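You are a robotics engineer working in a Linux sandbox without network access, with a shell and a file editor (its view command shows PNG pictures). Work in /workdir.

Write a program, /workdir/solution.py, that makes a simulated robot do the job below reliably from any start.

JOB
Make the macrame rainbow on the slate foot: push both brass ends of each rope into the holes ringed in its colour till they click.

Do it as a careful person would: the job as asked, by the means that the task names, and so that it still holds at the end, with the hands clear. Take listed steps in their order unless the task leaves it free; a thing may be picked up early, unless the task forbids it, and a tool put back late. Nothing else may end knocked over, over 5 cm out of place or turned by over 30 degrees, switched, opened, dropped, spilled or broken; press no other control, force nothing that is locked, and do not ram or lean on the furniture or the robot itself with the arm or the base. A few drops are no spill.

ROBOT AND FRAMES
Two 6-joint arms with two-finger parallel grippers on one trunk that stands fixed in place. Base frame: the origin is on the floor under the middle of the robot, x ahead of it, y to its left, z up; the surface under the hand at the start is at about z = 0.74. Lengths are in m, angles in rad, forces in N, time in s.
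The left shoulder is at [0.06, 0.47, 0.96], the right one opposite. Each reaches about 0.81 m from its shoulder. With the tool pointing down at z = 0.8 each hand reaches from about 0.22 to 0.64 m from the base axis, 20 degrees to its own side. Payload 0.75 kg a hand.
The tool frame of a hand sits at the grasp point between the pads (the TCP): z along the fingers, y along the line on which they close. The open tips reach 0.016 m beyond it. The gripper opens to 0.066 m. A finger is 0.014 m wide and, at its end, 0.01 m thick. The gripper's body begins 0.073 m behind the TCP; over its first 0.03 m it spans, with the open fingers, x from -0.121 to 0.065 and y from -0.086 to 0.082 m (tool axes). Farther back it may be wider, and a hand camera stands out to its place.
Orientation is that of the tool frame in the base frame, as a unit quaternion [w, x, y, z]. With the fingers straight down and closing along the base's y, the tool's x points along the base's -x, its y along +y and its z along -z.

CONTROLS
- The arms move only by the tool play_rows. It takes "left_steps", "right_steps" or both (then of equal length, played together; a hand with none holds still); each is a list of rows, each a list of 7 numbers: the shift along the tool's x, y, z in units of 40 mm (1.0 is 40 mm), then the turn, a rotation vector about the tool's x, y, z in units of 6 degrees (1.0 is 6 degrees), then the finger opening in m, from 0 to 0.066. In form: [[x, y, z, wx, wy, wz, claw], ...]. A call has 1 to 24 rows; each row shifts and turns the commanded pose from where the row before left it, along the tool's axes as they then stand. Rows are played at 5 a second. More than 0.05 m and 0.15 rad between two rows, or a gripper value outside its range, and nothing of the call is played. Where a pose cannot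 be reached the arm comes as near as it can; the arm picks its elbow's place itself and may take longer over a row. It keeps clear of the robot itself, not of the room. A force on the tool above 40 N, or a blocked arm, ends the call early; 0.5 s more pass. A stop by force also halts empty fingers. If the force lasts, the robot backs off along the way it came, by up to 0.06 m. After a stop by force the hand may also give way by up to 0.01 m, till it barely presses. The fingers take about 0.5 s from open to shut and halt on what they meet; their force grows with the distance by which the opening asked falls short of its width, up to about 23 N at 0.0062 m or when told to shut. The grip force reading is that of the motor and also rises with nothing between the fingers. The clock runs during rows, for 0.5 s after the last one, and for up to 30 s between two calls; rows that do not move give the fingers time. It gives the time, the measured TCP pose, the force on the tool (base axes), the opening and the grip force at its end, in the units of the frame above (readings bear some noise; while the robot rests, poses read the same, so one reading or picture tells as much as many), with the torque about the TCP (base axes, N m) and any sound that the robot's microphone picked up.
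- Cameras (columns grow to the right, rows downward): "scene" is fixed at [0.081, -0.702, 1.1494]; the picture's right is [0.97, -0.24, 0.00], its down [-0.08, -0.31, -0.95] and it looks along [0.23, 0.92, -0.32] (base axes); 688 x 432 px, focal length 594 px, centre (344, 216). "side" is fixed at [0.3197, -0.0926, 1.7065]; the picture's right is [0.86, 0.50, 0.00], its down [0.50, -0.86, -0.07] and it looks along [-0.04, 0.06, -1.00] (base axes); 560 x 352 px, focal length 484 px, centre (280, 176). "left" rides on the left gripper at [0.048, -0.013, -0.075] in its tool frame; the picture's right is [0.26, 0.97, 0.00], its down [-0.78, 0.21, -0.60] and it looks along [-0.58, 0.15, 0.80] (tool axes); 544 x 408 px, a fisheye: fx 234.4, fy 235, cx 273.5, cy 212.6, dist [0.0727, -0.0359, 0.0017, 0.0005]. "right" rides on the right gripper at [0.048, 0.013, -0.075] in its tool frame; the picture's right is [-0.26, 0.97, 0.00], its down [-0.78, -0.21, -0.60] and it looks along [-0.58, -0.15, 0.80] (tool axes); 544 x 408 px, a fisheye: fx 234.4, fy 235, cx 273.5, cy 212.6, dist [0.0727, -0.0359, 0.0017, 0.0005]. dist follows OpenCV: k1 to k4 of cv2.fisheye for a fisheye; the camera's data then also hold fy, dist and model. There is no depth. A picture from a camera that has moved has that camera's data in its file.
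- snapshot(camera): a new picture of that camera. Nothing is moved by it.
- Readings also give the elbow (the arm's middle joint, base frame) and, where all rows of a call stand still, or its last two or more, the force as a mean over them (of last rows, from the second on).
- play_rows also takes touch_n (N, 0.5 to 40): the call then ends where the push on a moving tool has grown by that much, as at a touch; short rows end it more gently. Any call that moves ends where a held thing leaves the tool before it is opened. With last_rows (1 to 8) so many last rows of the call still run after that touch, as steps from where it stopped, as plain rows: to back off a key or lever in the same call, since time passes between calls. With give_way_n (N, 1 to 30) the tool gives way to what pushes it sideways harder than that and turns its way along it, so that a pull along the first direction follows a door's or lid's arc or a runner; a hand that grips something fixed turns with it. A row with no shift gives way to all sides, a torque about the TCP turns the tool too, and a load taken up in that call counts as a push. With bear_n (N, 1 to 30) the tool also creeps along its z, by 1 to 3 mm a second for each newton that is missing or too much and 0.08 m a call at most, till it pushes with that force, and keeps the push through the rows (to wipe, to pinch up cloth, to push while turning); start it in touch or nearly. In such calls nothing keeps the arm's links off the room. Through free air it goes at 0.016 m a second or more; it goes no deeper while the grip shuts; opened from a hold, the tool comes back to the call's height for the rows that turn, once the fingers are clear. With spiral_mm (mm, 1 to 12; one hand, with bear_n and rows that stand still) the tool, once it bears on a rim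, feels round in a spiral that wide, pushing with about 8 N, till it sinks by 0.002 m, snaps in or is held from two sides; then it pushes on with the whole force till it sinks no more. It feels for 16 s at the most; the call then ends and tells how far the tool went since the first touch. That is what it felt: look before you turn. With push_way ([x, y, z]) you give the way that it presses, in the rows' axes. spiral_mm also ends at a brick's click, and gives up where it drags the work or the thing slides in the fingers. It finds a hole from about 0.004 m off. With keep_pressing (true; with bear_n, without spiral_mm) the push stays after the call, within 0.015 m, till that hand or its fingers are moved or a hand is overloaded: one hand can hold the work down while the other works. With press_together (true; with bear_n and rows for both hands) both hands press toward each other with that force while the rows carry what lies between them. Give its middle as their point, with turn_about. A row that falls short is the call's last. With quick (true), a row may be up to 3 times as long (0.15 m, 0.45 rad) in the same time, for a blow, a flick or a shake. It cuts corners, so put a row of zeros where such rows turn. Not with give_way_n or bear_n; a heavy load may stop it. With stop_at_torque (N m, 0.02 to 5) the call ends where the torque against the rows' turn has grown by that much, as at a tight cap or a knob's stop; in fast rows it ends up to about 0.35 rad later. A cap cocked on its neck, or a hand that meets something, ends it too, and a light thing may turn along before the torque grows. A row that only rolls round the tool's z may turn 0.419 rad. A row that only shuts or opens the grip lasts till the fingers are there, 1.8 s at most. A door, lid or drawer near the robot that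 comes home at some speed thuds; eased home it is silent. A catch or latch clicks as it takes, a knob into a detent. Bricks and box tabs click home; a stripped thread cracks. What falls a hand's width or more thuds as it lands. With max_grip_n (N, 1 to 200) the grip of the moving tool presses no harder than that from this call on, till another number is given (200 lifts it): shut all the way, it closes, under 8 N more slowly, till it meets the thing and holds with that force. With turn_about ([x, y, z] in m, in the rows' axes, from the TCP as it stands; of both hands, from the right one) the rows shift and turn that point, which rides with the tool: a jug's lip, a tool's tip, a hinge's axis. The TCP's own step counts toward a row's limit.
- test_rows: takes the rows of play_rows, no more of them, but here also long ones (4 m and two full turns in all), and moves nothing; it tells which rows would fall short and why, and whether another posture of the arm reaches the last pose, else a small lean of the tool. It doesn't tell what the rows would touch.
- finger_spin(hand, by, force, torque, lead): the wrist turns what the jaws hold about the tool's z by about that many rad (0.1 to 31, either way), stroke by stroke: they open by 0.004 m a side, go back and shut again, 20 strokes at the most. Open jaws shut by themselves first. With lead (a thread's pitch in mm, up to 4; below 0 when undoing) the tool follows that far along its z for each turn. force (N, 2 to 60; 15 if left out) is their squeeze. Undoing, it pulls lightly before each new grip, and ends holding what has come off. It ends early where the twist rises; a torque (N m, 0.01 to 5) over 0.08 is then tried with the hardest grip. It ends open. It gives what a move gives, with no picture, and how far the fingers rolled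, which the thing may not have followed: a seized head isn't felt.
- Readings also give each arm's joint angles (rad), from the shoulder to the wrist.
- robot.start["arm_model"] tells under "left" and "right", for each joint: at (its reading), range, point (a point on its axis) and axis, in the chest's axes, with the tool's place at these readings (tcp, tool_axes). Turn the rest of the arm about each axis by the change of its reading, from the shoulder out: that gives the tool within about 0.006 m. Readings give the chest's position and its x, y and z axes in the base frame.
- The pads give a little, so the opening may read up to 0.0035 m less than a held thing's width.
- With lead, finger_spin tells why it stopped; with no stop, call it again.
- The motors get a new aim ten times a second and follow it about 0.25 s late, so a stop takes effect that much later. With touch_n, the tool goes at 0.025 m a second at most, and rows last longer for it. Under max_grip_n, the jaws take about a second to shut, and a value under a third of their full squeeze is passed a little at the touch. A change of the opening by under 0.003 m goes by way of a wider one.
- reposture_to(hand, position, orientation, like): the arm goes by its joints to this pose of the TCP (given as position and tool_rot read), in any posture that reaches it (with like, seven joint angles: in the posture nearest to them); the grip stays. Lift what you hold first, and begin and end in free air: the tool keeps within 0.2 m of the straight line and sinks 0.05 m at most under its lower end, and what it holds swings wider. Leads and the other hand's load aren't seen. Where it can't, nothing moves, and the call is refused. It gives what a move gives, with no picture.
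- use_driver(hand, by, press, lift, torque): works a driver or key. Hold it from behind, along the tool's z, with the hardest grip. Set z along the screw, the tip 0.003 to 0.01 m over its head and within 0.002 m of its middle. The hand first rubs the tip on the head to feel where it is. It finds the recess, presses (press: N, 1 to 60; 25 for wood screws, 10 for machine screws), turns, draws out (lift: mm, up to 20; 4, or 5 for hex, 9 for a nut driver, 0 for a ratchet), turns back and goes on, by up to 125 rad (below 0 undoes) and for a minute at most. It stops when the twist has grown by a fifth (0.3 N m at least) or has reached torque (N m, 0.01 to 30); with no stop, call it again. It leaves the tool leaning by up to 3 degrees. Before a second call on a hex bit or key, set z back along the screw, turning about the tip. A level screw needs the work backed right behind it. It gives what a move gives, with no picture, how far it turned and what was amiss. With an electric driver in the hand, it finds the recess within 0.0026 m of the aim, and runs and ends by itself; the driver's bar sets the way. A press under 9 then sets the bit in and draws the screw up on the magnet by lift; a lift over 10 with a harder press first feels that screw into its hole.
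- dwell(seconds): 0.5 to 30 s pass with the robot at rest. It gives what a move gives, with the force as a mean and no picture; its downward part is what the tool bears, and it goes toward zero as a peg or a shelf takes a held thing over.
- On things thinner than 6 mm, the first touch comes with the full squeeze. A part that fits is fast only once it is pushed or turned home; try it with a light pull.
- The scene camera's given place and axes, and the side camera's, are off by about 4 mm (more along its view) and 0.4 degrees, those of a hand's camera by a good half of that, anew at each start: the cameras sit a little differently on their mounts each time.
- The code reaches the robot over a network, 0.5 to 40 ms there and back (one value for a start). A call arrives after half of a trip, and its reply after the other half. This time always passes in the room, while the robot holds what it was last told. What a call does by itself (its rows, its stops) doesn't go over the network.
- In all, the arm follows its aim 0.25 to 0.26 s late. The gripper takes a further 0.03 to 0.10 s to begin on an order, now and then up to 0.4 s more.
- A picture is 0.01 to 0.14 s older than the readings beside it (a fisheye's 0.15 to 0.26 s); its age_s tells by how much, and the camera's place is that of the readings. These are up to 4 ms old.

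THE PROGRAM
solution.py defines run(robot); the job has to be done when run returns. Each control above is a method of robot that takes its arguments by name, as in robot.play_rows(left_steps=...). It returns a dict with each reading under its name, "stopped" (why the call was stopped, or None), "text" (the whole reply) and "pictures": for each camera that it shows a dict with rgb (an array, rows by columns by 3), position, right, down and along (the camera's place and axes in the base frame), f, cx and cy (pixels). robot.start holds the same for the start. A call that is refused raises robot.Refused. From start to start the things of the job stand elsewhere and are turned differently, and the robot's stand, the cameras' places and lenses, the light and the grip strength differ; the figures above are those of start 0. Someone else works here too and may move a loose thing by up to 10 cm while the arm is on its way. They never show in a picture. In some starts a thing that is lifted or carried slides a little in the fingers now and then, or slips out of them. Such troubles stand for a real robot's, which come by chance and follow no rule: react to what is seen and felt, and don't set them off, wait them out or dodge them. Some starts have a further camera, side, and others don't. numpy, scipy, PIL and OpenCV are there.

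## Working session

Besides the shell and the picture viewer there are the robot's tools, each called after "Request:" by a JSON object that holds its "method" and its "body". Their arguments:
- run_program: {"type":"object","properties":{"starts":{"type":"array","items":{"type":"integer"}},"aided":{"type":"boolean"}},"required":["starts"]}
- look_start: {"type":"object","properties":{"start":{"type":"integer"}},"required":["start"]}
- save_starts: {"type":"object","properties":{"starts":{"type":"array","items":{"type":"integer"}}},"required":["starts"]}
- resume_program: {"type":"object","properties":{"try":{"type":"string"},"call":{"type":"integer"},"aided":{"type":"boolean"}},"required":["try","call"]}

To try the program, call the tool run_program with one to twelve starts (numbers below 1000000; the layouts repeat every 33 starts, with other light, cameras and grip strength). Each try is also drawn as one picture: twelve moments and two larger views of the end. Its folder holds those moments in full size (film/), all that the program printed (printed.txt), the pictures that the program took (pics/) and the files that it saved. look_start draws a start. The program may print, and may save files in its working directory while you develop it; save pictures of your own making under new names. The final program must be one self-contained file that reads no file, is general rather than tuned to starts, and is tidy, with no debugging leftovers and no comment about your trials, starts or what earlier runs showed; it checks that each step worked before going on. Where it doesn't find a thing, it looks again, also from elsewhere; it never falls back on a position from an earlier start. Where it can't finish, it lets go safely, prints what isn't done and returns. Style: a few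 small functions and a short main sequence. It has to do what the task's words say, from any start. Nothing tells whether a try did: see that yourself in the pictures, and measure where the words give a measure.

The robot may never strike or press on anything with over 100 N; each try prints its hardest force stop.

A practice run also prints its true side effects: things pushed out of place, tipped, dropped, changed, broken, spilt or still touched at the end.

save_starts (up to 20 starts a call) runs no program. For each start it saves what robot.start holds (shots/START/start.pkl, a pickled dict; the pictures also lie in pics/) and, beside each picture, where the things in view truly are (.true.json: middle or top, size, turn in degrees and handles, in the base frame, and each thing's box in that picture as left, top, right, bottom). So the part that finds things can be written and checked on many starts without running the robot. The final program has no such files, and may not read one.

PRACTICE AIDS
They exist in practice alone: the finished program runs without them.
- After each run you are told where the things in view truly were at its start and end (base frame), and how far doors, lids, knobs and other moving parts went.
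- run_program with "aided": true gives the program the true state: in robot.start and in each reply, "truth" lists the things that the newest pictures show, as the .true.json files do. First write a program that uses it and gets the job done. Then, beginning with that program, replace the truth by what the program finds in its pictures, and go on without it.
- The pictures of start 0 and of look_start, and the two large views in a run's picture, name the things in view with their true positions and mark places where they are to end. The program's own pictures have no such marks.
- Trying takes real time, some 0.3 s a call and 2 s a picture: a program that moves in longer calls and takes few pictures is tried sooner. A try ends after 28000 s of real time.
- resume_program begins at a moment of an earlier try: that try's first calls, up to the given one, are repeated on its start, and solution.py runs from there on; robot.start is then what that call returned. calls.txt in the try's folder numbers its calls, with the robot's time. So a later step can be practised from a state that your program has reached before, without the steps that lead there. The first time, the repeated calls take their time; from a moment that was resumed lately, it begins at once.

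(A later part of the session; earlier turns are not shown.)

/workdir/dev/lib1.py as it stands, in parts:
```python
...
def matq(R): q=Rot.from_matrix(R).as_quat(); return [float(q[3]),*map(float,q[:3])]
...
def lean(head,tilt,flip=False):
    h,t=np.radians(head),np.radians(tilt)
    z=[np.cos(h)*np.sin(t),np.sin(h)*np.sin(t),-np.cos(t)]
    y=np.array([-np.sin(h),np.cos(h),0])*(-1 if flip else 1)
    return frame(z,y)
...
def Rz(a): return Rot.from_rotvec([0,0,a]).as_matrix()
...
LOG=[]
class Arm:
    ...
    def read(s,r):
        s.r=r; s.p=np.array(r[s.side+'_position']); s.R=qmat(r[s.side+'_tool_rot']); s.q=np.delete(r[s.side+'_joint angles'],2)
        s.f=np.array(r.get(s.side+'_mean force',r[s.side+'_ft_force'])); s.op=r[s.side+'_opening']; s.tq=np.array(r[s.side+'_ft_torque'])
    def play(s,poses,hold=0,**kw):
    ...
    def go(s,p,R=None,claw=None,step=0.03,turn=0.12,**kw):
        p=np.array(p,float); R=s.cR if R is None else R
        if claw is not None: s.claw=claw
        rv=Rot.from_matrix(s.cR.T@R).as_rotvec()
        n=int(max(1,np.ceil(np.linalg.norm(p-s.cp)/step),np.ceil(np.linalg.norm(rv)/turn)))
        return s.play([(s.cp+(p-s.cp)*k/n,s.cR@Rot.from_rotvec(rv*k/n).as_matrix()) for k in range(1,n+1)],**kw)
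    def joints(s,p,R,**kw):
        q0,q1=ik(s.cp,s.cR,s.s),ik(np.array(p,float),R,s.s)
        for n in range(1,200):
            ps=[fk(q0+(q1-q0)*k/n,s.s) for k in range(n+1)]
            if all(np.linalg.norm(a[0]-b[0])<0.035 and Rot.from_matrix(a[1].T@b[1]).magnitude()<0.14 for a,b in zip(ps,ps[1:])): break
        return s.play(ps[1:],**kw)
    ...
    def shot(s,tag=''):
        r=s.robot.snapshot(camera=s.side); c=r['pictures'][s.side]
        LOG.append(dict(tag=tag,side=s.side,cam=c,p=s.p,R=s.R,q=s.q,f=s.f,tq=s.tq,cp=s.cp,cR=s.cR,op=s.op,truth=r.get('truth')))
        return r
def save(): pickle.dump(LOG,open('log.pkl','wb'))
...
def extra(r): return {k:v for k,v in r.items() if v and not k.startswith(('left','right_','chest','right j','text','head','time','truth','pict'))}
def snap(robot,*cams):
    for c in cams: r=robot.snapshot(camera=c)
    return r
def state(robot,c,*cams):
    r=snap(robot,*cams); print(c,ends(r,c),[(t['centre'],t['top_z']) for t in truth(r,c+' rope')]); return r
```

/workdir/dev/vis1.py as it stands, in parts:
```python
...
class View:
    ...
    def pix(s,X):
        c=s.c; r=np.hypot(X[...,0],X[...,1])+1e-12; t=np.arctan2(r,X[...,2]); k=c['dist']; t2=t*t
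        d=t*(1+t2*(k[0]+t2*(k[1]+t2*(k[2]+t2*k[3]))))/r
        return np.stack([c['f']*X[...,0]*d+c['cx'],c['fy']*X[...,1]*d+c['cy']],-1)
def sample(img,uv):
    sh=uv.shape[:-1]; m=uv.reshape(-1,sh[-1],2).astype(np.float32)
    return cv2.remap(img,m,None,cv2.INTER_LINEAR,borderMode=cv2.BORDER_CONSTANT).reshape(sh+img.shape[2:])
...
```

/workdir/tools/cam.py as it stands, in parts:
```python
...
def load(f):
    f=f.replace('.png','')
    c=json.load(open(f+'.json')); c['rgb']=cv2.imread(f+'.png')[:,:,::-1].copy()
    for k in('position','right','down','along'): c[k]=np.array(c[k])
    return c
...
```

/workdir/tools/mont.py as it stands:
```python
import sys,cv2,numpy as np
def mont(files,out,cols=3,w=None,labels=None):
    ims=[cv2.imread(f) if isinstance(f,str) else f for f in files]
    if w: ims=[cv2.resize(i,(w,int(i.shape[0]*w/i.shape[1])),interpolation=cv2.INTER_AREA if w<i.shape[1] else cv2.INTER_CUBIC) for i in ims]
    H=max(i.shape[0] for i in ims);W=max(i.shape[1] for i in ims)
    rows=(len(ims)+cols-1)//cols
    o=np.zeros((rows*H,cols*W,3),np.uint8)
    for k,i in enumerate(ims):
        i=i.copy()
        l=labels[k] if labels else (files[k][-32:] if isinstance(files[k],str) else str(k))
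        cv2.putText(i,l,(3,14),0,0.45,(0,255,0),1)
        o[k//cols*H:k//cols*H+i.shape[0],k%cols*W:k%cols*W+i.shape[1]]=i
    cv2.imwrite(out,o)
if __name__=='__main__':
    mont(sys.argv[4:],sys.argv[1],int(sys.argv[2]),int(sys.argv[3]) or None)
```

```bash
cd /workdir; cat dev/vis1.py; cat tools/cal2.py; cat dev/e1.py
```

```text
import numpy as np, cv2
from scipy.spatial.transform import Rotation as Rot
from scipy.ndimage import map_coordinates
HOLES=[(c,s*d) for c,d in(('blue',0.036),('yellow',0.064),('red',0.092)) for s in(-1,1)]
HALF=np.array([0.0375,0.13,0.016])
class View:
    def __init__(s,c):
        s.c=c; s.pos=np.array(c['position']); u,_,vt=np.linalg.svd(np.column_stack([c['right'],c['down'],c['along']])); s.R=u@vt
        s.rgb=cv2.GaussianBlur(c['rgb'].astype(np.float32),(0,0),0.6); l=np.log(s.rgb+6); s.a=l[...,0]-l[...,1]; s.b=l[...,1]-l[...,2]
    def pix(s,X):
        c=s.c; r=np.hypot(X[...,0],X[...,1])+1e-12; t=np.arctan2(r,X[...,2]); k=c['dist']; t2=t*t
        d=t*(1+t2*(k[0]+t2*(k[1]+t2*(k[2]+t2*k[3]))))/r
        return np.stack([c['f']*X[...,0]*d+c['cx'],c['fy']*X[...,1]*d+c['cy']],-1)
def sample(img,uv):
    sh=uv.shape[:-1]; m=uv.reshape(-1,sh[-1],2).astype(np.float32)
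    return cv2.remap(img,m,None,cv2.INTER_LINEAR,borderMode=cv2.BORDER_CONSTANT).reshape(sh+img.shape[2:])
def foot_contour(eye,rr=0.0125):
    """points, tangents-side inner points, kinds in foot frame (origin top centre)"""
    P=[];Q=[];T=[];K=[]
    a=np.linspace(0,2*np.pi,20,endpoint=False); n=np.stack([np.cos(a),np.sin(a),0*a],1)
    for c,y in HOLES:
        P+=list(n*rr+[0,y,0]); Q+=list(n*rr*0.9+[0,y,0]); T+=list(np.cross(n,[0,0,1])); K+=[c]*20
    e=eye+[0,0,HALF[2]]
    for ax in range(3):
        i,j=[k for k in range(3) if k!=ax]
        for si in(-1,1):
            for sj in(-1,1):
                if (e[i]*si>HALF[i])==(e[j]*sj>HALF[j]): continue
                for t in np.arange(-HALF[ax]+0.006,HALF[ax]-0.004,0.008):
                    p=np.zeros(3); p[ax]=t; p[i]=si*HALF[i]; p[j]=sj*HALF[j]; q=p.copy(); q[i]-=si*0.001; q[j]-=sj*0.001
                    P.append(p-[0,0,HALF[2]]); Q.append(q-[0,0,HALF[2]]); T.append(np.eye(3)[ax]); K.append('slate')
    return np.array(P),np.array(Q),np.array(T),np.array(K)
def fit_foot(v,pos,R,widths=(30,20,12,8,5,3,3),sp=0.02,sr=0.08):
    """pos,R: camera in foot frame"""
    r,g,b=[v.rgb[...,k] for k in range(3)]
    sig=lambda x:1/(1+np.exp(-np.clip(x,-20,20)))
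    cls={'red':sig((v.a-0.45)/0.06),'yellow':sig((v.b-0.55)/0.08),'blue':sig((-v.a-0.2)/0.05),'slate':sig((0.12-v.b)/0.05)*sig((135-g)/10)}
    wood=sig((v.b-0.2)/0.04)*sig((g-55)/8); grey=sig((0.2-v.b)/0.05)*sig((0.25-abs(v.a))/0.04)
    lin={'red':r-g,'yellow':(r+g)/2-b,'blue':b-r,'slate':-r}
    x=np.zeros(6)
    def pose(x): return pos+x[:3],Rot.from_rotvec(x[3:]).as_matrix()@R
    def pr(x,P): p,M=pose(x); return v.pix((P-p)@M)
    for w in widths:
        P,Q,T,K=foot_contour(pose(x)[0]); u=pr(x,P); t=pr(x,P+T*1e-4)-u; n=t[:,::-1]*[1,-1]; n/=np.linalg.norm(n,axis=1)[:,None]
        n*=np.sign(((u-pr(x,Q))*n).sum(1))[:,None]
        ts=np.arange(-w-2,w+2.1,0.5); uv=u[:,None]+n[:,None]*ts[None,:,None]
        off=np.zeros(len(P)); wt=np.zeros(len(P))
        for k in cls:
            m=K==k; ci=sample(cls[k],uv[m]); co=sample(wood if k=='slate' else grey,uv[m]); L=sample(lin[k],uv[m])
            q=ci[:,:-8]*co[:,8:]; gr=np.maximum(L[:,3:-5]-L[:,5:-3],0); sc=q*gr*np.exp(-0.5*(ts[4:-4]/w)**2)
            j=np.clip(sc.argmax(1),1,sc.shape[1]-2); i=np.arange(len(j))
            d=gr[i,j-1]-2*gr[i,j]+gr[i,j+1]; off[m]=ts[4:-4][j]+0.5*np.clip(0.5*(gr[i,j-1]-gr[i,j+1])/np.minimum(d,-1e-3),-1,1)
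            wt[m]=(q[i,j]>0.4)*(gr[i,j]>4)
        wt*=np.hypot(u[:,0]-273,u[:,1]-208)<262
        tgt=(u*n).sum(1)+off
        for it in range(4):
            u=pr(x,P); res=(u*n).sum(1)-tgt
            J=np.stack([((pr(x+np.eye(6)[k]*1e-5,P)-u)*n).sum(1)/1e-5 for k in range(6)],1)
            s=max(0.5,w/4); W=wt/(1+(res/s)**2)/s**2/4; pri=np.array([sp]*3+[sr]*3)**-2
            H=J.T@(J*W[:,None])+np.diag(pri); x=x-np.linalg.solve(H,J.T@(W*res)+pri*x)
    good=(wt>0)&(abs(res)<1)
    return *pose(x),np.linalg.inv(H),dict(u=u,good=good,res=res,K=K,wt=wt,P=P)
import pickle,sys; exec(open('dev/lib1.py').read())
from scipy.optimize import least_squares
np.set_printoptions(precision=2,suppress=True,linewidth=200)
D=pickle.load(open('dev/cal.pkl','rb'))
def chain(q,s=1):
    S=np.array([0.06,-0.47*s,0.96]); A=Rz(s*q[0]); B=A@Ry(q[1]+q[2]); Cc=B@Rz(s*q[3]); R=Cc@Ry(q[4])@Rz(s*q[5])
    E=S+(A@Ry(q[1]+BEND))[:,2]*UP; W=E+B[:,2]*FORE; T=W+R[:,2]*HAND
    return np.array([S,S,E,W,W,W]),np.array([[0,0,s],A[:,1],A[:,1],s*B[:,2],Cc[:,1],s*R[:,2]]),T,R,E,W
def jac(q,p):
    P,A,*_=chain(q); return np.vstack([np.cross(A,p-P).T,A.T])
def grav(q):
    P,A,T,R,E,W=chain(q); ms=[(0.8,(P[0]+E)/2,2),(0.75,(E+W)/2,3),(0.9,W+R[:,2]*0.08-R[:,0]*0.012,6)]
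    t=np.zeros(6)
    for m,c,n in ms: t[:n]+=(np.cross(c-P,[0,0,-9.81*m])*A).sum(1)[:n]
    return t
for name in('none','off','off+flex','off+flex+lash','off+flex+lash+fric'):
  print(name)
  for s,L in D.items():
    L=[l for l in L if l['n']>70]
    A=[];B=[];Ws=[]
    for l in L:
        cam=l['p']+l['R']@[0.048,0.0126,-0.0745]; dR=l['tR']@l['R'].T
        e=np.r_[l['tp']+dR@(cam-l['p'])-cam,Rot.from_matrix(dR).as_rotvec()]
        J=jac(l['q'],cam); g=grav(l['q']); tau=jac(l['q'],l['p']).T@np.r_[l['f'],l['tq']]
        mount=np.zeros((6,6)); mount[:3,:3]=l['R']; mount[3:,3:]=l['R']
        foot=np.zeros((6,3)); foot[0,0]=foot[1,1]=1; foot[:3,2]=np.cross([0,0,1],cam-[0.49,-0.1,0]); foot[5,2]=1
        cols=[mount,foot]; pri=[0.0015]*3+[0.003]*3+[0.0004]*2+[0.005]
        if 'off' in name: cols.append(J); pri+=[0.03]*6
        if 'flex' in name: cols.append((J*g)[:,1:]); pri+=[0.01,0.01,0.05,0.05,0.1]
        if 'lash' in name: cols.append((J*np.tanh(g/0.03))[:,3:]); pri+=[0.02]*3
        if 'fric' in name: cols.append(J*tau); pri+=[0.01]*6
        Wt=np.linalg.cholesky(np.linalg.inv(l['C']/4+np.diag([0.0003]*3+[0.002]*3)**2)).T
        A.append(np.hstack(cols)); B.append(e); Ws.append(Wt)
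    M=np.vstack([w@a for w,a in zip(Ws,A)]+[np.diag(1/np.array(pri))]); y=np.r_[np.concatenate([w@b for w,b in zip(Ws,B)]),np.zeros(len(pri))]
    x=np.linalg.lstsq(M,y,rcond=None)[0]; r=np.array([b-a@x for a,b in zip(A,B)])
    rt=np.array([e[:3]+np.cross(e[3:],-l['R']@[0.048,0.0126,-0.0745]) for e,l in zip(r,L)])
    print(s,'chi %.2f'%np.sqrt(np.mean((M@x-y)**2)),'tcp mm',rt.std(0)*1000,'deg',np.degrees(r[:,3:].std(0)),'mount',x[:3]*1000,np.degrees(x[3:6]),'\n     ',np.degrees(x[9:]))
def run(robot):
    A=Arm(robot,'right'); L=Arm(robot,'left')
    L.go([0.30,0.42,1.08],lean(0,0))
    F=np.array(truth(robot.start,'slate rainbow foot')[0]['centre'])
    rng=np.random.default_rng(int(F[0]*1000))
    A.claw=0.066; n=0
    while n<36:
        kind=n//12
        if kind==0: p=np.array([rng.uniform(0.33,0.46),rng.uniform(-0.22,0.0),rng.uniform(0.82,0.92)]); R=lean(rng.uniform(60,120),rng.uniform(10,28),True)
        if kind==1: p=np.array([rng.uniform(0.38,0.52),rng.uniform(-0.25,0.0),rng.uniform(0.83,0.92)]); R=lean(rng.uniform(-30,70),rng.uniform(0,25))
        if kind==2: p=F+[rng.uniform(-0.04,0.01),rng.uniform(-0.1,0.07),rng.uniform(0.08,0.14)]; R=lean(rng.uniform(0,40),rng.uniform(35,62))
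        q=ik(p,R,1)
        if q is None or q[4]<0.3 or abs(q[5])>2.9 or q[2]<0.5 or p[1]>F[1]+0.075: continue
        if n%12==0: A.go(A.cp*[1,1,0]+[0,0,0.96])
        if n%12==0: A.joints([0.36,-0.2,0.96],R)
        A.joints(p,R,hold=2); A.shot(); n+=1
    r=robot.reposture_to(hand='right',position=[0.4,-0.2,0.95],orientation=matq(lean(0,0)),like=list(np.insert(ik(np.array([0.4,-0.2,0.95]),lean(0,0),1),2,0)))
    print(r['time_s'],r['right_position'],extra(r))
    r=robot.reposture_to(hand='right',position=[0.4,-0.2,0.955],orientation=matq(lean(0,0)),like=list(np.insert(ik(np.array([0.4,-0.2,0.95]),lean(0,0),1),2,0)))
    print(r['time_s'],r['right_position'],extra(r))
    save()
```

```bash
cd /workdir; python3 tools/mont.py view/a.png 2 800 start0/pics/000_scene.png start0/pics/000_side.png start0/pics/000_right.png start0/pics/000_left.png; cat runs/007_start2/calls.txt | tail -30; cat runs/010_start2/calls.txt | tail -50; cat shots/2/pics/000_right.true.json | head -c 3000
```

```text
35 31.2 s snapshot
36 31.2 s snapshot
37 31.2 s snapshot
38 32.4 s play_rows
39 33.2 s play_rows
40 33.9 s play_rows
41 34.0 s snapshot
42 34.7 s play_rows
43 35.4 s play_rows
44 35.4 s snapshot
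45 36.2 s play_rows
46 36.9 s play_rows
47 36.9 s snapshot
48 37.7 s play_rows
49 37.7 s snapshot
50 38.8 s play_rows
51 38.8 s snapshot
52 40.0 s play_rows
53 41.1 s play_rows
54 41.1 s snapshot
55 42.3 s play_rows
56 43.4 s play_rows
57 43.4 s snapshot
58 44.5 s play_rows
59 45.7 s play_rows
60 45.7 s snapshot
61 46.8 s play_rows
62 48.0 s play_rows
63 48.0 s snapshot
64 48.0 s snapshot
39 33.2 s play_rows
40 33.9 s play_rows
41 34.0 s snapshot
42 34.7 s play_rows
43 35.4 s play_rows
44 35.4 s snapshot
45 36.2 s play_rows
46 36.9 s play_rows
47 36.9 s snapshot
48 37.7 s play_rows
49 37.7 s snapshot
50 38.8 s play_rows
51 38.8 s snapshot
52 41.8 s play_rows
53 41.8 s snapshot
54 44.8 s play_rows
55 44.8 s snapshot
56 47.7 s play_rows
57 47.7 s snapshot
58 50.6 s play_rows
59 51.8 s play_rows
60 53.3 s play_rows
61 53.3 s snapshot
62 54.5 s play_rows
63 54.5 s snapshot
64 54.5 s snapshot
65 57.1 s play_rows
66 59.4 s play_rows
67 61.3 s play_rows
68 62.1 s play_rows
69 62.8 s play_rows
70 63.7 s play_rows
71 64.5 s play_rows
72 65.2 s play_rows
73 65.2 s snapshot
74 66.2 s play_rows
75 66.9 s play_rows
76 68.4 s play_rows
77 68.4 s snapshot
78 70.2 s play_rows
79 70.2 s snapshot
80 70.2 s snapshot
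81 72.3 s play_rows
82 74.5 s play_rows
83 74.5 s snapshot
84 77.0 s play_rows
85 77.0 s snapshot
86 77.1 s snapshot
87 79.8 s play_rows
88 79.8 s snapshot
{"time_s": 0.0, "things": [{"name": "blue rope", "centre": [0.397, -0.155, 0.747], "corners": [[0.376, -0.183, 0.746], [0.414, -0.186, 0.746], [0.42, -0.114, 0.748], [0.38, -0.112, 0.748]], "top_z": 0.748, "box": [278, 127, 327, 162]}, {"name": "blue rope brass end", "centre": [0.382, -0.094, 0.748], "size": [0.015, 0.015, 0.04], "yaw": -115.0, "tilt": 90, "foot_top_z": [0.74, 0.755], "box": [324, 125, 347, 136]}, {"name": "blue rope brass end", "centre": [0.421, -0.096, 0.748], "size": [0.015, 0.015, 0.04], "yaw": 177.0, "tilt": 90, "foot_top_z": [0.74, 0.756], "box": [326, 147, 345, 158]}, {"name": "yellow rope", "centre": [0.346, -0.049, 0.747], "corners": [[0.319, -0.095, 0.746], [0.359, -0.101, 0.746], [0.375, 0.012, 0.748], [0.335, 0.018, 0.748]], "top_z": 0.748, "box": [320, 82, 399, 131]}, {"name": "yellow rope brass end", "centre": [0.338, 0.036, 0.748], "size": [0.015, 0.015, 0.04], "yaw": -24.0, "tilt": 90, "foot_top_z": [0.74, 0.755], "box": [391, 90, 414, 104]}, {"name": "yellow rope brass end", "centre": [0.377, 0.03, 0.748], "size": [0.015, 0.015, 0.04], "yaw": 175.0, "tilt": 90, "foot_top_z": [0.74, 0.755], "box": [390, 113, 412, 126]}, {"name": "red rope", "centre": [0.267, -0.077, 0.747], "corners": [[0.233, -0.138, 0.746], [0.283, -0.145, 0.746], [0.299, 0.007, 0.748], [0.26, 0.01, 0.748]], "top_z": 0.748, "box": [284, 32, 395, 96]}, {"name": "red rope brass end", "centre": [0.262, 0.028, 0.748], "size": [0.015, 0.015, 0.04], "yaw": -3.0, "tilt": 90, "foot_top_z": [0.74, 0.755], "box": [382, 45, 409, 63]}, {"name": "red rope brass end", "centre": [0.301, 0.025, 0.748], "size": [0.015, 0.015, 0.04],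 "yaw": 174.0, "tilt": 90, "foot_top_z": [0.74, 0.755], "box": [383, 69, 408, 85]}, {"name": "rainbow picture card", "centre": [0.425, 0.189, 0.803], "size": [0.2, 0.098, 0.126], "yaw": -95.0, "tilt": 0, "foot_top_z": [0.74, 0.866], "box": [416, 93, 527, 174]}, {"name": "slate rainbow foot", "centre": [0.512, -0.08, 0.756], "size": [0.26, 0.075, 0.032], "yaw": -96.0, "tilt": 0, "foot_top_z": [0.74, 0.772], "box": [282, 173, 371, 220]}, {"name": "maroon cord", "centre": [0.616, 0.048, 0.741], "corners": [[0.607, 0.149, 0.741], [0.6, -0.075, 0.741], [0.631, -0.05, 0.741], [0.627, 0.149, 0.741]], "top_z": 0.741, "box": [351, 222, 379, 235]}]}
```

View /workdir/view/a.png

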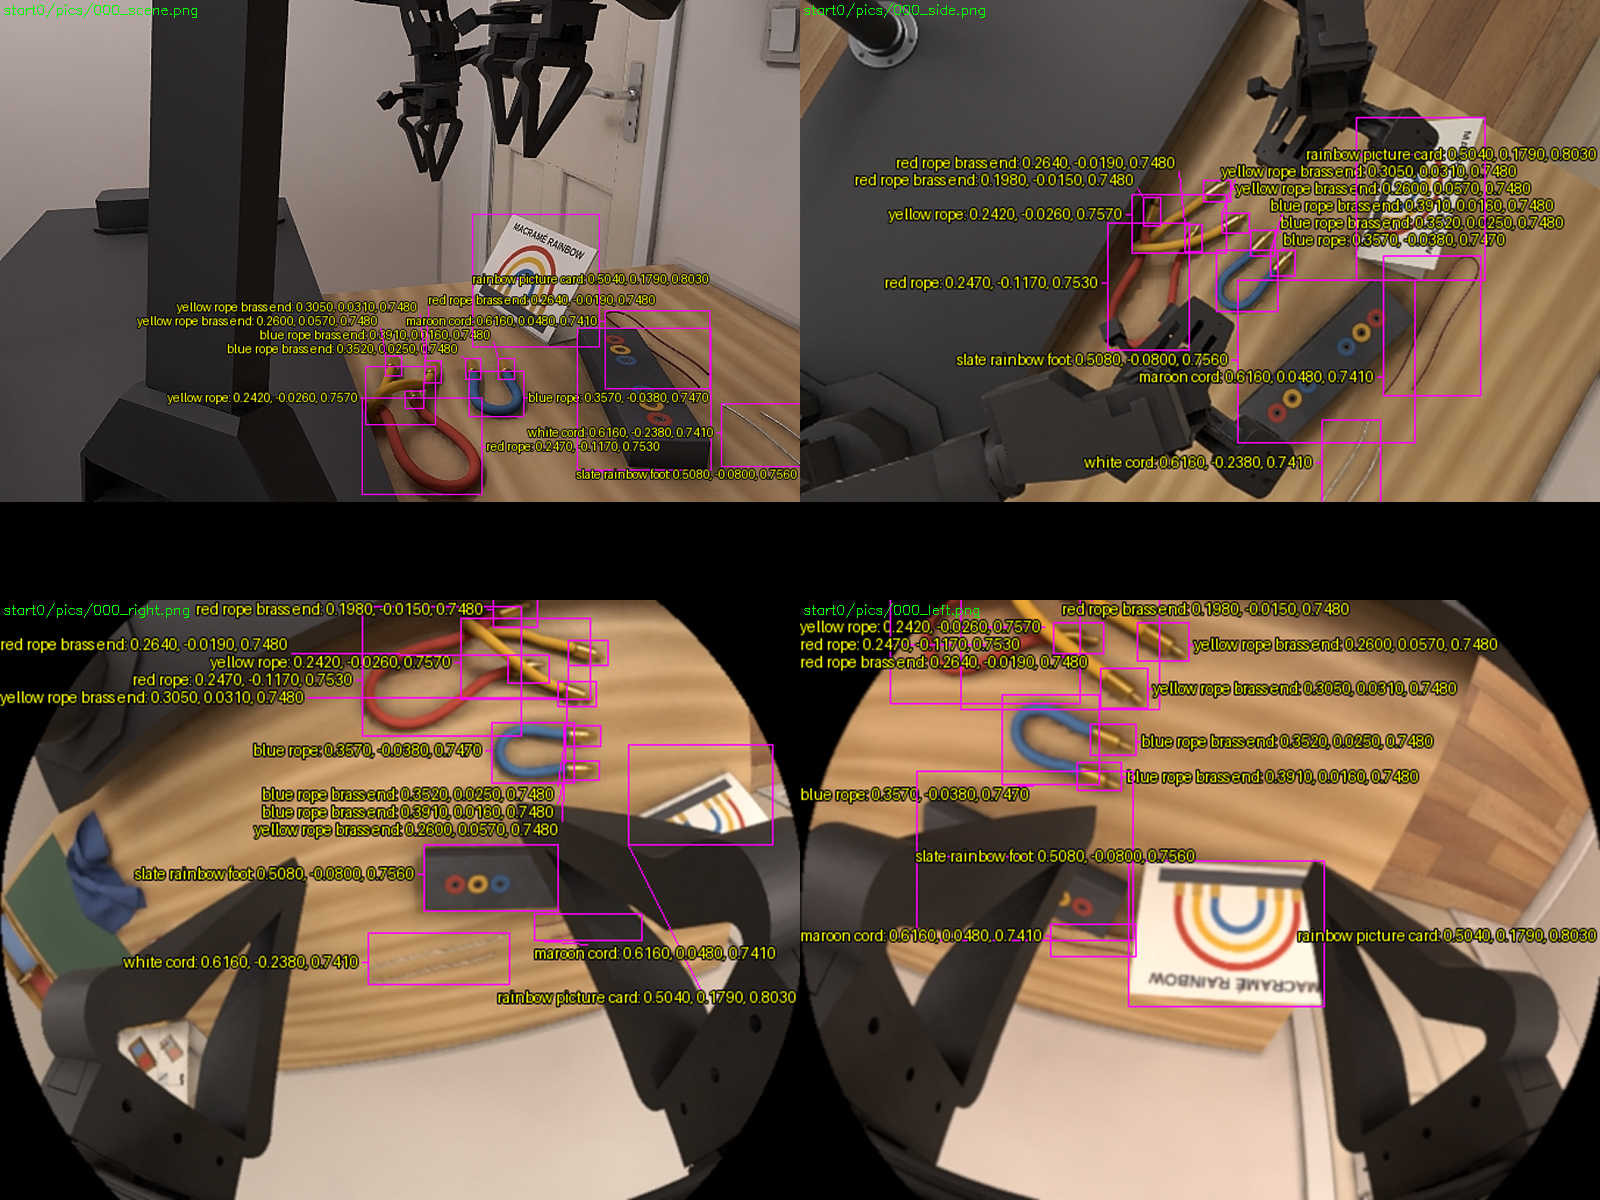

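```bash
cd /workdir; cat > tools/fing.py <<'E'
import pickle,sys,json; exec(open('dev/lib1.py').read()); exec(open('dev/vis1.py').read())
from PIL import Image
L=pickle.load(open('runs/011_start2/log.pkl','rb'))
l=L[15]; v=View(l['cam'])
print(l['R'].T@(v.pos-l['p']))
ys=np.arange(-0.11,0.11,0.0002); zs=np.arange(-0.09,0.03,0.0002)
Y,Z=np.meshgrid(ys,zs); P=np.stack([Y*0+0.007,Y,Z],-1)
uv=v.pix(((P@l['R'].T+l['p'])-v.pos)@v.R)
im=sample(l['cam']['rgb'],uv); im=np.clip((im/255.)**0.6*255,0,255).astype(np.uint8).copy()
for y in np.arange(-0.1,0.11,0.01): cv2.line(im,(int((y+0.11)/0.0002),0),(int((y+0.11)/0.0002),600),(0,255,0) if abs(y)<1e-6 else (255,255,255),1)
for z in np.arange(-0.08,0.03,0.01): cv2.line(im,(0,int((z+0.09)/0.0002)),(1100,int((z+0.09)/0.0002)),(0,255,0) if abs(z)<1e-6 else (255,255,255),1)
Image.fromarray(im).save('view/a.png')
for s in range(22):
    T={}
    import glob
    for f in glob.glob(f'shots/{s}/pics/*.true.json'):
        for t in json.load(open(f))['things']: T[t['name']]=t
    F=T['slate rainbow foot']; C=T.get('rainbow picture card')
    a=np.radians(F['yaw']+180); h=np.array(F['centre'][:2])+0.092*np.array([np.cos(a),np.sin(a)])
    if C:
        b=np.radians(C['yaw']); u=np.array([np.cos(b),np.sin(b)]); n=np.array([-u[1],u[0]]); c=np.array(C['centre'][:2])
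        print(s,'foot',F['centre'][:2],'normal',F['yaw']+90,'hole',h.round(3),'card',c,C['yaw']+90,'corners rel hole',(c+u*0.1-n*0.049-h).round(3),(c+u*0.1+n*0.049-h).round(3))
E
python3 tools/fing.py
```

```text
[ 0.0485  0.013  -0.0749]
0 foot [0.508, -0.08] normal -17.0 hole [0.535 0.008] card [0.504 0.179] 11.0 corners rel hole [-0.06   0.064] [0.036 0.082]
1 foot [0.448, -0.142] normal -5.0 hole [ 0.456 -0.05 ] card [0.468 0.118] -20.0 corners rel hole [-0.068  0.091] [0.024 0.058]
2 foot [0.512, -0.08] normal -6.0 hole [0.522 0.011] card [0.425 0.189] -5.0 corners rel hole [-0.154  0.082] [-0.057  0.074]
3 foot [0.504, -0.08] normal -5.0 hole [0.512 0.012] card [0.431 0.202] -14.0 corners rel hole [-0.153  0.105] [-0.058  0.081]
4 foot [0.488, -0.061] normal 2.0 hole [0.485 0.031] card [0.513 0.193] 9.0 corners rel hole [-0.005  0.056] [0.092 0.071]
5 foot [0.488, -0.136] normal -6.0 hole [ 0.498 -0.045] card [0.466 0.168] -6.0 corners rel hole [-0.091  0.118] [0.007 0.108]
6 foot [0.49, -0.129] normal 22.0 hole [ 0.456 -0.044] card [0.46  0.148] -18.0 corners rel hole [-0.073  0.112] [0.02  0.081]
7 foot [0.515, -0.139] normal -10.0 hole [ 0.531 -0.048] card [0.456 0.158] -2.0 corners rel hole [-0.127  0.108] [-0.029  0.105]
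8 foot [0.461, -0.093] normal -9.0 hole [ 0.475 -0.002] card [0.488 0.177] -17.0 corners rel hole [-0.063  0.098] [0.03  0.069]
9 foot [0.525, -0.122] normal -1.0 hole [ 0.527 -0.03 ] card [0.529 0.144] 5.0 corners rel hole [-0.038  0.07 ] [0.06  0.079]
10 foot [0.462, -0.052] normal 0.0 hole [0.462 0.04 ] card [0.518 0.2  ] 4.0 corners rel hole [0.014 0.057] [0.112 0.064]
11 foot [0.506, -0.17] normal -20.0 hole [ 0.537 -0.084] card [0.514 0.127] 9.0 corners rel hole [-0.056  0.104] [0.041 0.119]
12 foot [0.467, -0.13] normal -8.0 hole [ 0.48  -0.039] card [0.445 0.134] -10.0 corners rel hole [-0.1    0.083] [-0.004  0.066]
13 foot [0.46, -0.058] normal 6.0 hole [0.45  0.033] card [0.464 0.206] -4.0 corners rel hole [-0.042  0.076] [0.056 0.069]
14 foot [0.49, -0.135] normal 2.0 hole [ 0.487 -0.043] card [0.406 0.171] -12.0 corners rel hole [-0.15   0.126] [-0.054  0.106]
15 foot [0.493, -0.115] normal 12.0 hole [ 0.474 -0.025] card [0.506 0.149] 3.0 corners rel hole [-0.012  0.072] [0.086 0.077]
16 foot [0.5, -0.063] normal 14.0 hole [0.478 0.026] card [0.475 0.197] 6.0 corners rel hole [-0.041  0.066] [0.056 0.076]
17 foot [0.475, -0.072] normal -2.0 hole [0.478 0.02 ] card [0.475 0.193] 30.0 corners rel hole [0.004 0.062] [0.089 0.111]
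18 foot [0.518, -0.153] normal 12.0 hole [ 0.499 -0.063] card [0.489 0.143] 6.0 corners rel hole [-0.048  0.101] [0.049 0.112]
19 foot [0.487, -0.148] normal -6.0 hole [ 0.497 -0.057] card [0.454 0.145] -30.0 corners rel hole [-0.135  0.139] [-0.05  0.09]
20 foot [0.558, -0.161] normal 1.0 hole [ 0.556 -0.069] card [0.49  0.101] 18.0 corners rel hole [-0.082  0.06 ] [0.011 0.09 ]
21 foot [0.473, -0.062] normal 14.0 hole [0.451 0.027] card [0.447 0.208] -7.0 corners rel hole [-0.065  0.087] [0.033 0.076]
```

View /workdir/view/a.png

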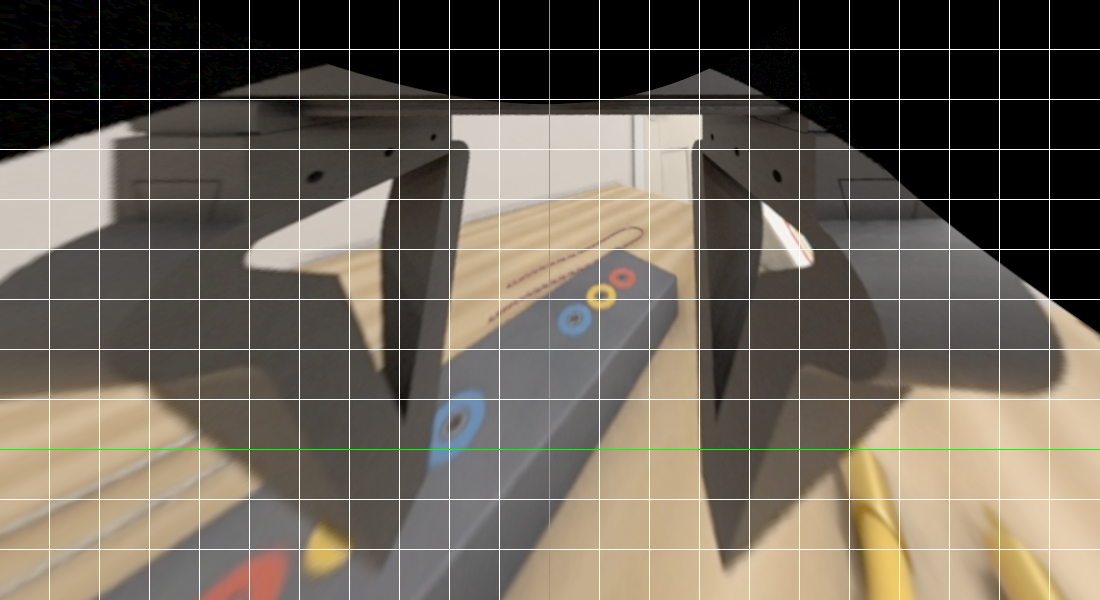

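```bash
cd /workdir; cat > dev/e2.py <<'E'
def run(robot):
    A=Arm(robot,'right'); L=Arm(robot,'left')
    A.go([0.42,-0.2,0.95],lean(0,0))
    L.go([0.36,0.22,0.98],lean(0,0))
    RL=lean(-75,55)
    L.joints([0.40,0.10,0.90],RL)
    A.claw=0.015
    for h in (15,60,105,-30,-75):
        A.joints([0.44,-0.08,0.88],lean(h,0),hold=3)
        L.shot(); LOG[-1]['other']=(A.p,A.R,A.op)
    A.claw=0.066
    A.joints([0.44,-0.08,0.88],lean(15,0),hold=3)
    L.shot(); LOG[-1]['other']=(A.p,A.R,A.op)
    snap(robot,'scene')
    save()
E
cat dev/lib1.py dev/e2.py > solution.py
```

```text
(no output)
```

Request:
{"method": "run_program", "body": {"starts": [7], "aided": true}}

```text
start 7: the program ran to its end; ended at 26 s after 16 calls; force stops 0; side effects: none; picture: runs/012_start7/film.png
truly, at the start (base frame, m): blue rope middle [0.413, -0.144, 0.747]; blue rope brass end middle [0.391, -0.085, 0.748], turned 179.0 degrees; blue rope brass end middle [0.431, -0.083, 0.748], turned -178.0 degrees; yellow rope middle [0.354, -0.096, 0.748]; yellow rope brass end middle [0.337, -0.013, 0.748], turned 180.0 degrees; yellow rope brass end middle [0.377, -0.012, 0.748], turned -179.0 degrees; red rope middle [0.293, -0.159, 0.747]; red rope brass end middle [0.256, -0.063, 0.748], turned 20.0 degrees; red rope brass end middle [0.294, -0.05, 0.748], turned -159.0 degrees; rainbow picture card middle [0.456, 0.158, 0.803], turned -92.0 degrees; slate rainbow foot middle [0.515, -0.139, 0.756], turned -100.0 degrees; white cord middle [0.666, -0.288, 0.741]
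truly, at the end (base frame, m): blue rope middle [0.413, -0.144, 0.747]; blue rope brass end middle [0.391, -0.085, 0.748], turned 179.0 degrees; blue rope brass end middle [0.431, -0.083, 0.748], turned -178.0 degrees; yellow rope middle [0.354, -0.096, 0.748]; yellow rope brass end middle [0.337, -0.013, 0.748], turned 180.0 degrees; yellow rope brass end middle [0.377, -0.012, 0.748], turned -179.0 degrees; red rope middle [0.293, -0.159, 0.747]; red rope brass end middle [0.256, -0.063, 0.748], turned 20.0 degrees; red rope brass end middle [0.294, -0.05, 0.748], turned -159.0 degrees; rainbow picture card middle [0.456, 0.158, 0.803], turned -92.0 degrees; slate rainbow foot middle [0.515, -0.139, 0.756], turned -100.0 degrees; maroon cord middle [0.666, -0.002, 0.741]; white cord middle [0.666, -0.288, 0.741]
right t 1.8 p [ 0.4184 -0.2036  0.9477] err [-1.6 -3.6 -2.3] [-0.3  0.1  0.2] f [-5.5 -5.3 -1.8] op 0.0662 {}
left t 3.7 p [0.361  0.2176 0.979 ] err [ 1.  -2.4 -1. ] [-0.   0.5  0.3] f [ 7.2 -6.   1.4] op 0.066 {}
left t 8.2 p [0.3986 0.0949 0.9094] err [-1.4 -5.1  9.4] [-0.8 -0.1 -0.4] f [ 0.7 -1.4  3.2] op 0.066 {}
right t 10.4 p [ 0.4407 -0.0819  0.881 ] err [ 0.7 -1.9  1. ] [-0.2 -0.3 -0.2] f [-8.1 -7.2 -0.3] op 0.0149 {}
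right t 12.7 p [ 0.4423 -0.0807  0.8795] err [ 2.3 -0.7 -0.5] [-0.1 -0.5 -0.3] f [-0.4 -0.3  0.8] op 0.0149 {}
right t 15.1 p [ 0.4422 -0.0809  0.8795] err [ 2.2 -0.9 -0.5] [-0.3 -0.4 -0.2] f [2.  2.3 1.7] op 0.0149 {}
right t 19.6 p [ 0.4416 -0.0814  0.8795] err [ 1.6 -1.4 -0.5] [-0.6  0.   0.6] f [-5.4 -5.5 -0.4] op 0.0149 {}
right t 22.0 p [ 0.4422 -0.0807  0.8788] err [ 2.2 -0.7 -1.2] [-0.5 -0.2  0.7] f [4.  4.1 1.5] op 0.0149 {}
right t 25.6 p [ 0.4422 -0.0816  0.8778] err [ 2.2 -1.6 -2.2] [-0.6 -0.4 -0.6] f [-0.1  0.5  0.4] op 0.0658 {}
```

```bash
cd /workdir; cat > tools/fing2.py <<'E'
import pickle,sys,json; exec(open('dev/lib1.py').read()); exec(open('dev/vis1.py').read())
from PIL import Image
L=pickle.load(open('runs/012_start7/log.pkl','rb'))
out=[]
for k,ax in((0,0),(2,1),(4,1),(5,0)):
    l=L[k]; v=View(l['cam']); p,R,op=l['other']
    print(R.T@(v.pos-p))
    st=0.0004
    ys=np.arange(-0.14,0.14,st); zs=np.arange(-0.2,0.04,st)
    Y,Z=np.meshgrid(ys,zs); P=np.zeros(Y.shape+(3,)); P[...,ax]=Y; P[...,2]=Z
    uv=v.pix(((P@R.T+p)-v.pos)@v.R)
    im=sample(l['cam']['rgb'],uv); im=np.clip((im/255.)**0.6*255,0,255).astype(np.uint8).copy()
    for y in np.arange(-0.14,0.15,0.02): cv2.line(im,(int((y+0.14)/st),0),(int((y+0.14)/st),600),(0,255,0) if abs(y)<1e-6 else (255,255,255),1)
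    for z in np.arange(-0.2,0.04,0.02): cv2.line(im,(0,int((z+0.2)/st)),(1100,int((z+0.2)/st)),(0,255,0) if abs(z)<1e-6 else (255,255,255),1)
    out.append(im)
Image.fromarray(np.vstack([np.hstack(out[:2]),np.hstack(out[2:])])).save('view/a.png')
E
python3 tools/fing2.py
```

```text
[ 0.0081  0.2709 -0.0327]
[-0.2707  0.0103 -0.034 ]
[ 0.2717 -0.0062 -0.0345]
[ 0.0123  0.2722 -0.0361]
```

View /workdir/view/a.png

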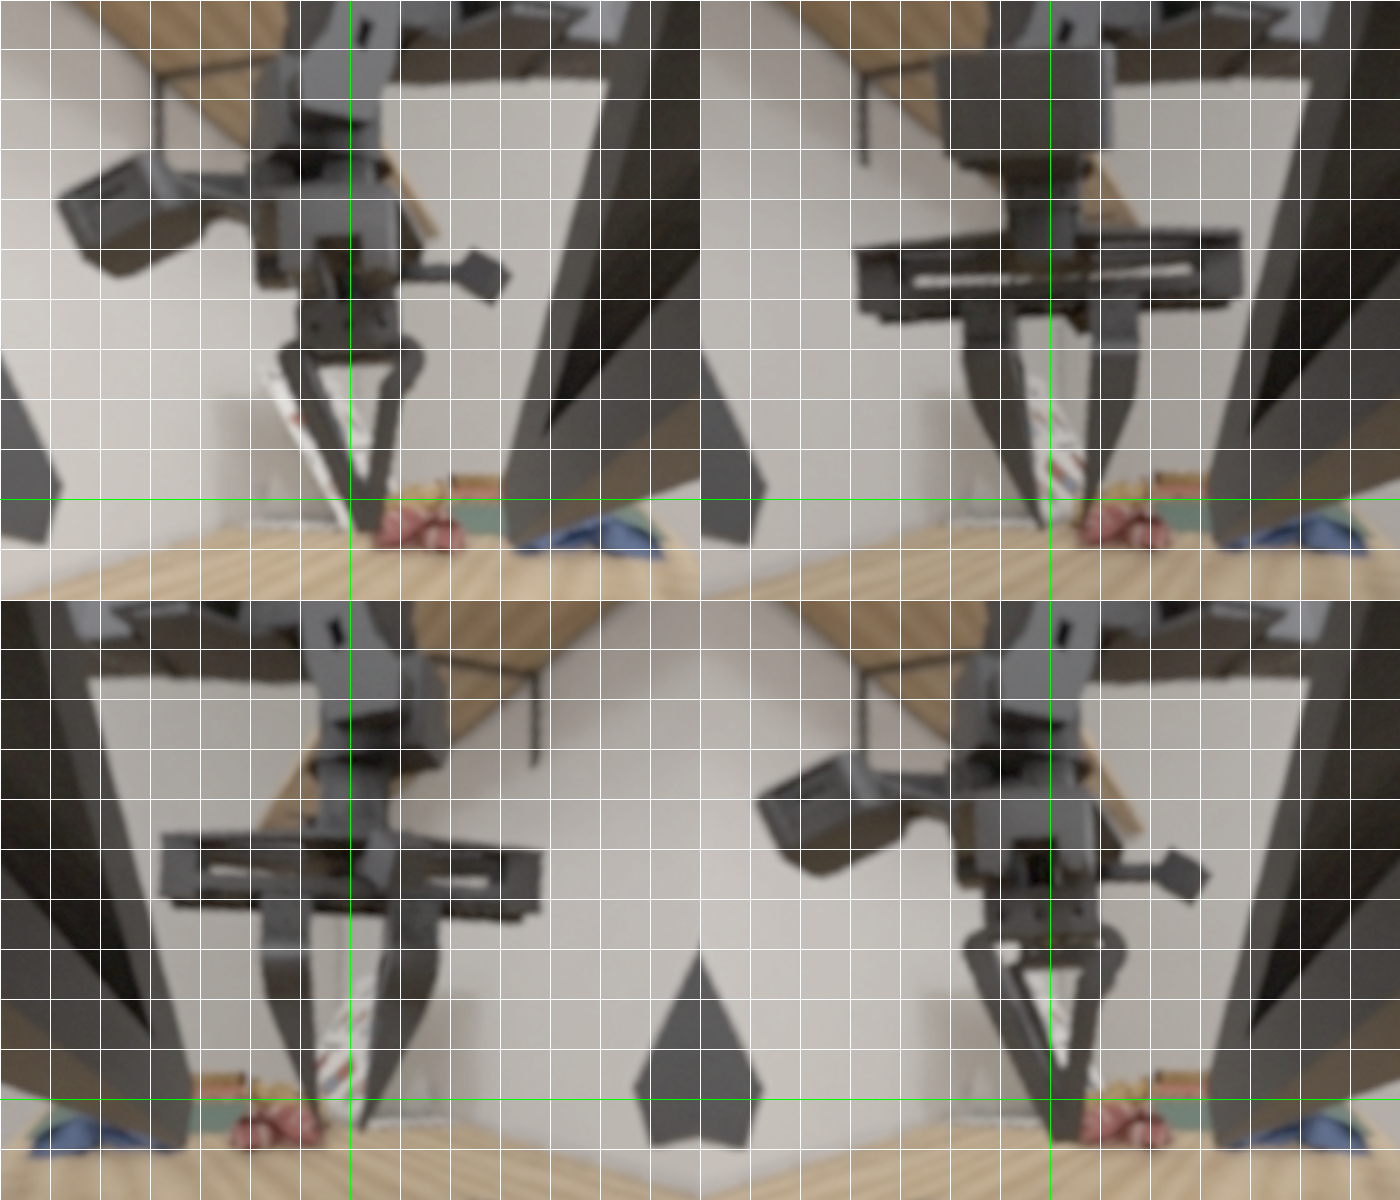

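```bash
cd /workdir; cat > dev/e3.py <<'E'
def run(robot):
    A=Arm(robot,'right'); A.claw=0
    print(A.p,A.f,A.op); r=state(robot,'blue','right')
    r=robot.reposture_to(hand='right',position=list(A.p),orientation=matq(A.R),like=list(np.insert(A.q,2,0))); A.read(r); A.cp,A.cR=A.p.copy(),A.R.copy()
    print('repost',r['time_s'],A.p,A.f,A.op,extra(r)); state(robot,'blue','right')
    A.play([],hold=3)
    c=A.p+A.R[:,2]*0.011
    p0,R0=A.cp.copy(),A.cR.copy()
    for a in (15,30,45):
        M=Rz(np.radians(a)); A.go(c+M@(p0-c),M@R0,hold=2,turn=0.06); state(robot,'blue','right')
    for dz in (0.01,0.02,0.03):
        A.go(c+M@(p0-c)+[0,0,dz],hold=3); state(robot,'blue','right')
    A.go(c+M@(p0-c),hold=3)
    A.go(A.cp,claw=0.025,hold=4); state(robot,'blue','right')
    A.go(A.cp-A.cR[:,2]*0.05,hold=4); state(robot,'blue','right')
E
cat dev/lib1.py dev/e3.py > solution.py
```

```text
(no output)
```

Request:
{"method": "resume_program", "body": {"try": "009_start2", "call": 58, "aided": true}}

```text
start 2: the program ran to its end; ended at 68 s after 21 calls; force stops 0; side effects: none; picture: runs/013_start2/film.png
truly, at the start (base frame, m): blue rope middle [0.397, -0.155, 0.747]; blue rope brass end middle [0.382, -0.094, 0.748], turned -115.0 degrees; blue rope brass end middle [0.421, -0.096, 0.748], turned 177.0 degrees; yellow rope middle [0.346, -0.049, 0.747]; yellow rope brass end middle [0.338, 0.036, 0.748], turned -24.0 degrees; yellow rope brass end middle [0.377, 0.03, 0.748], turned 175.0 degrees; red rope middle [0.267, -0.077, 0.747]; red rope brass end middle [0.262, 0.028, 0.748], turned -3.0 degrees; red rope brass end middle [0.301, 0.025, 0.748], turned 174.0 degrees; rainbow picture card middle [0.425, 0.189, 0.803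], turned -95.0 degrees; slate rainbow foot middle [0.512, -0.08, 0.756], turned -96.0 degrees; maroon cord middle [0.616, 0.048, 0.741]
truly, at the end (base frame, m): blue rope middle [0.528, -0.055, 0.842]; blue rope brass end middle [0.521, -0.085, 0.79], turned 45.0 degrees; blue rope brass end middle [0.512, -0.045, 0.779], turned 39.0 degrees; yellow rope middle [0.346, -0.049, 0.747]; yellow rope brass end middle [0.338, 0.036, 0.748], turned -17.0 degrees; yellow rope brass end middle [0.377, 0.03, 0.748], turned 173.0 degrees; red rope middle [0.267, -0.077, 0.747]; red rope brass end middle [0.262, 0.028, 0.748], turned -3.0 degrees; red rope brass end middle [0.301, 0.025, 0.748], turned 174.0 degrees; slate rainbow foot middle [0.509, -0.082, 0.756], turned -94.0 degrees; rainbow picture card middle [0.425, 0.189, 0.803], turned -95.0 degrees; maroon cord middle [0.616, 0.048, 0.741]; white cord middle [0.616, -0.238, 0.741]
845], 0.885)]
repost 51.5 [ 0.4989 -0.0342  0.7889] [-1.9 -1.4  7.1] 0.0144 {}
blue [(array([ 0.516, -0.08 ,  0.792]), 3, -1.0), (array([ 0.516, -0.044,  0.778]), 0, -2.0)] [([0.516, -0.058, 0.845], 0.885)]
right t 52.6 p [ 0.4989 -0.0342  0.7889] err [0. 0. 0.] [0. 0. 0.] f [-1.5 -0.8  7.5] op 0.0144 {}
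right t 54.5 p [ 0.4982 -0.037   0.7874] err [-1.  -0.2 -1.5] [-0.2 -0.3 -0.4] f [-5.8 -2.   8.9] op 0.0144 {}
blue [(array([ 0.518, -0.08 ,  0.792]), 7, 1.0), (array([ 0.516, -0.044,  0.778]), 2, 12.0)] [([0.522, -0.057, 0.845], 0.884)]
right t 56.5 p [ 0.5001 -0.0404  0.7854] err [-0.1 -1.2 -3.5] [-0.1  0.1 -0.4] f [-7.6 -4.9  8.3] op 0.0144 {}
blue [(array([ 0.523, -0.08 ,  0.791]), 22, 20.0), (array([ 0.517, -0.043,  0.779]), 6, 25.0)] [([0.534, -0.054, 0.843], 0.88)]
right t 58.1 p [ 0.5015 -0.0422  0.7845] err [-0.3 -0.9 -4.4] [-0.6 -0.2 -4.3] f [-6.  -5.9  8.5] op 0.0144 {'right hand out of reach, approached as far as the arm can': 'row 5 (row 5: joint 6 at its end (1 is at the shoulder); short by 0.003 m and 0.07 rad)'}
blue [(array([ 0.524, -0.079,  0.79 ]), 29, 34.0), (array([ 0.517, -0.043,  0.779]), 7, 35.0)] [([0.537, -0.05, 0.841], 0.877)]
right t 59.4 p [ 0.5009 -0.0429  0.7851] err [ -0.9  -1.6 -13.8] [-1.1  0.4 -4.1] f [ 7.8  6.9 -4.4] op 0.0144 {}
blue [(array([ 0.524, -0.079,  0.79 ]), 29, 35.0), (array([ 0.517, -0.043,  0.779]), 6, 37.0)] [([0.536, -0.051, 0.841], 0.878)]
right t 60.8 p [ 0.4989 -0.0444  0.7858] err [ -2.9  -3.1 -23.1] [-1.9  1.1 -4.1] f [10.5  8.8 -9.6] op 0.0144 {}
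blue [(array([ 0.523, -0.08 ,  0.79 ]), 26, 36.0), (array([ 0.516, -0.044,  0.779]), 3, 38.0)] [([0.532, -0.053, 0.842], 0.879)]
right t 62.2 p [ 0.4954 -0.0459  0.7862] err [ -6.4  -4.6 -32.7] [-2.8  2.  -4.1] f [ 10.3   8.8 -13.6] op 0.0144 {}
blue [(array([ 0.52 , -0.081,  0.79 ]), 26, 38.0), (array([ 0.512, -0.045,  0.779]), 4, 38.0)] [([0.529, -0.054, 0.842], 0.879)]
right t 63.7 p [ 0.497  -0.0443  0.7846] err [-4.8 -3.  -4.3] [-1.4  0.3 -4. ] f [-13.8 -13.4  13.3] op 0.0144 {}
right t 66.5 p [ 0.4969 -0.0443  0.7844] err [-4.9 -3.  -4.5] [-1.4  0.3 -4. ] f [-2.3 -2.2  0.8] op 0.0251 {}
blue [(array([ 0.522, -0.085,  0.79 ]), 28, 46.0), (array([ 0.512, -0.045,  0.779]), 2, 39.0)] [([0.529, -0.055, 0.842], 0.879)]
right t 68.3 p [ 0.464  -0.0709  0.7906] err [ -5.5   2.7 -18.7] [-2.3  1.  -4.1] f [ 5.2  4.4 -6.1] op 0.0251 {}
blue [(array([ 0.521, -0.085,  0.79 ]), 26, 45.0), (array([ 0.512, -0.045,  0.779]), 2, 39.0)] [([0.528, -0.055, 0.842], 0.88)]
```

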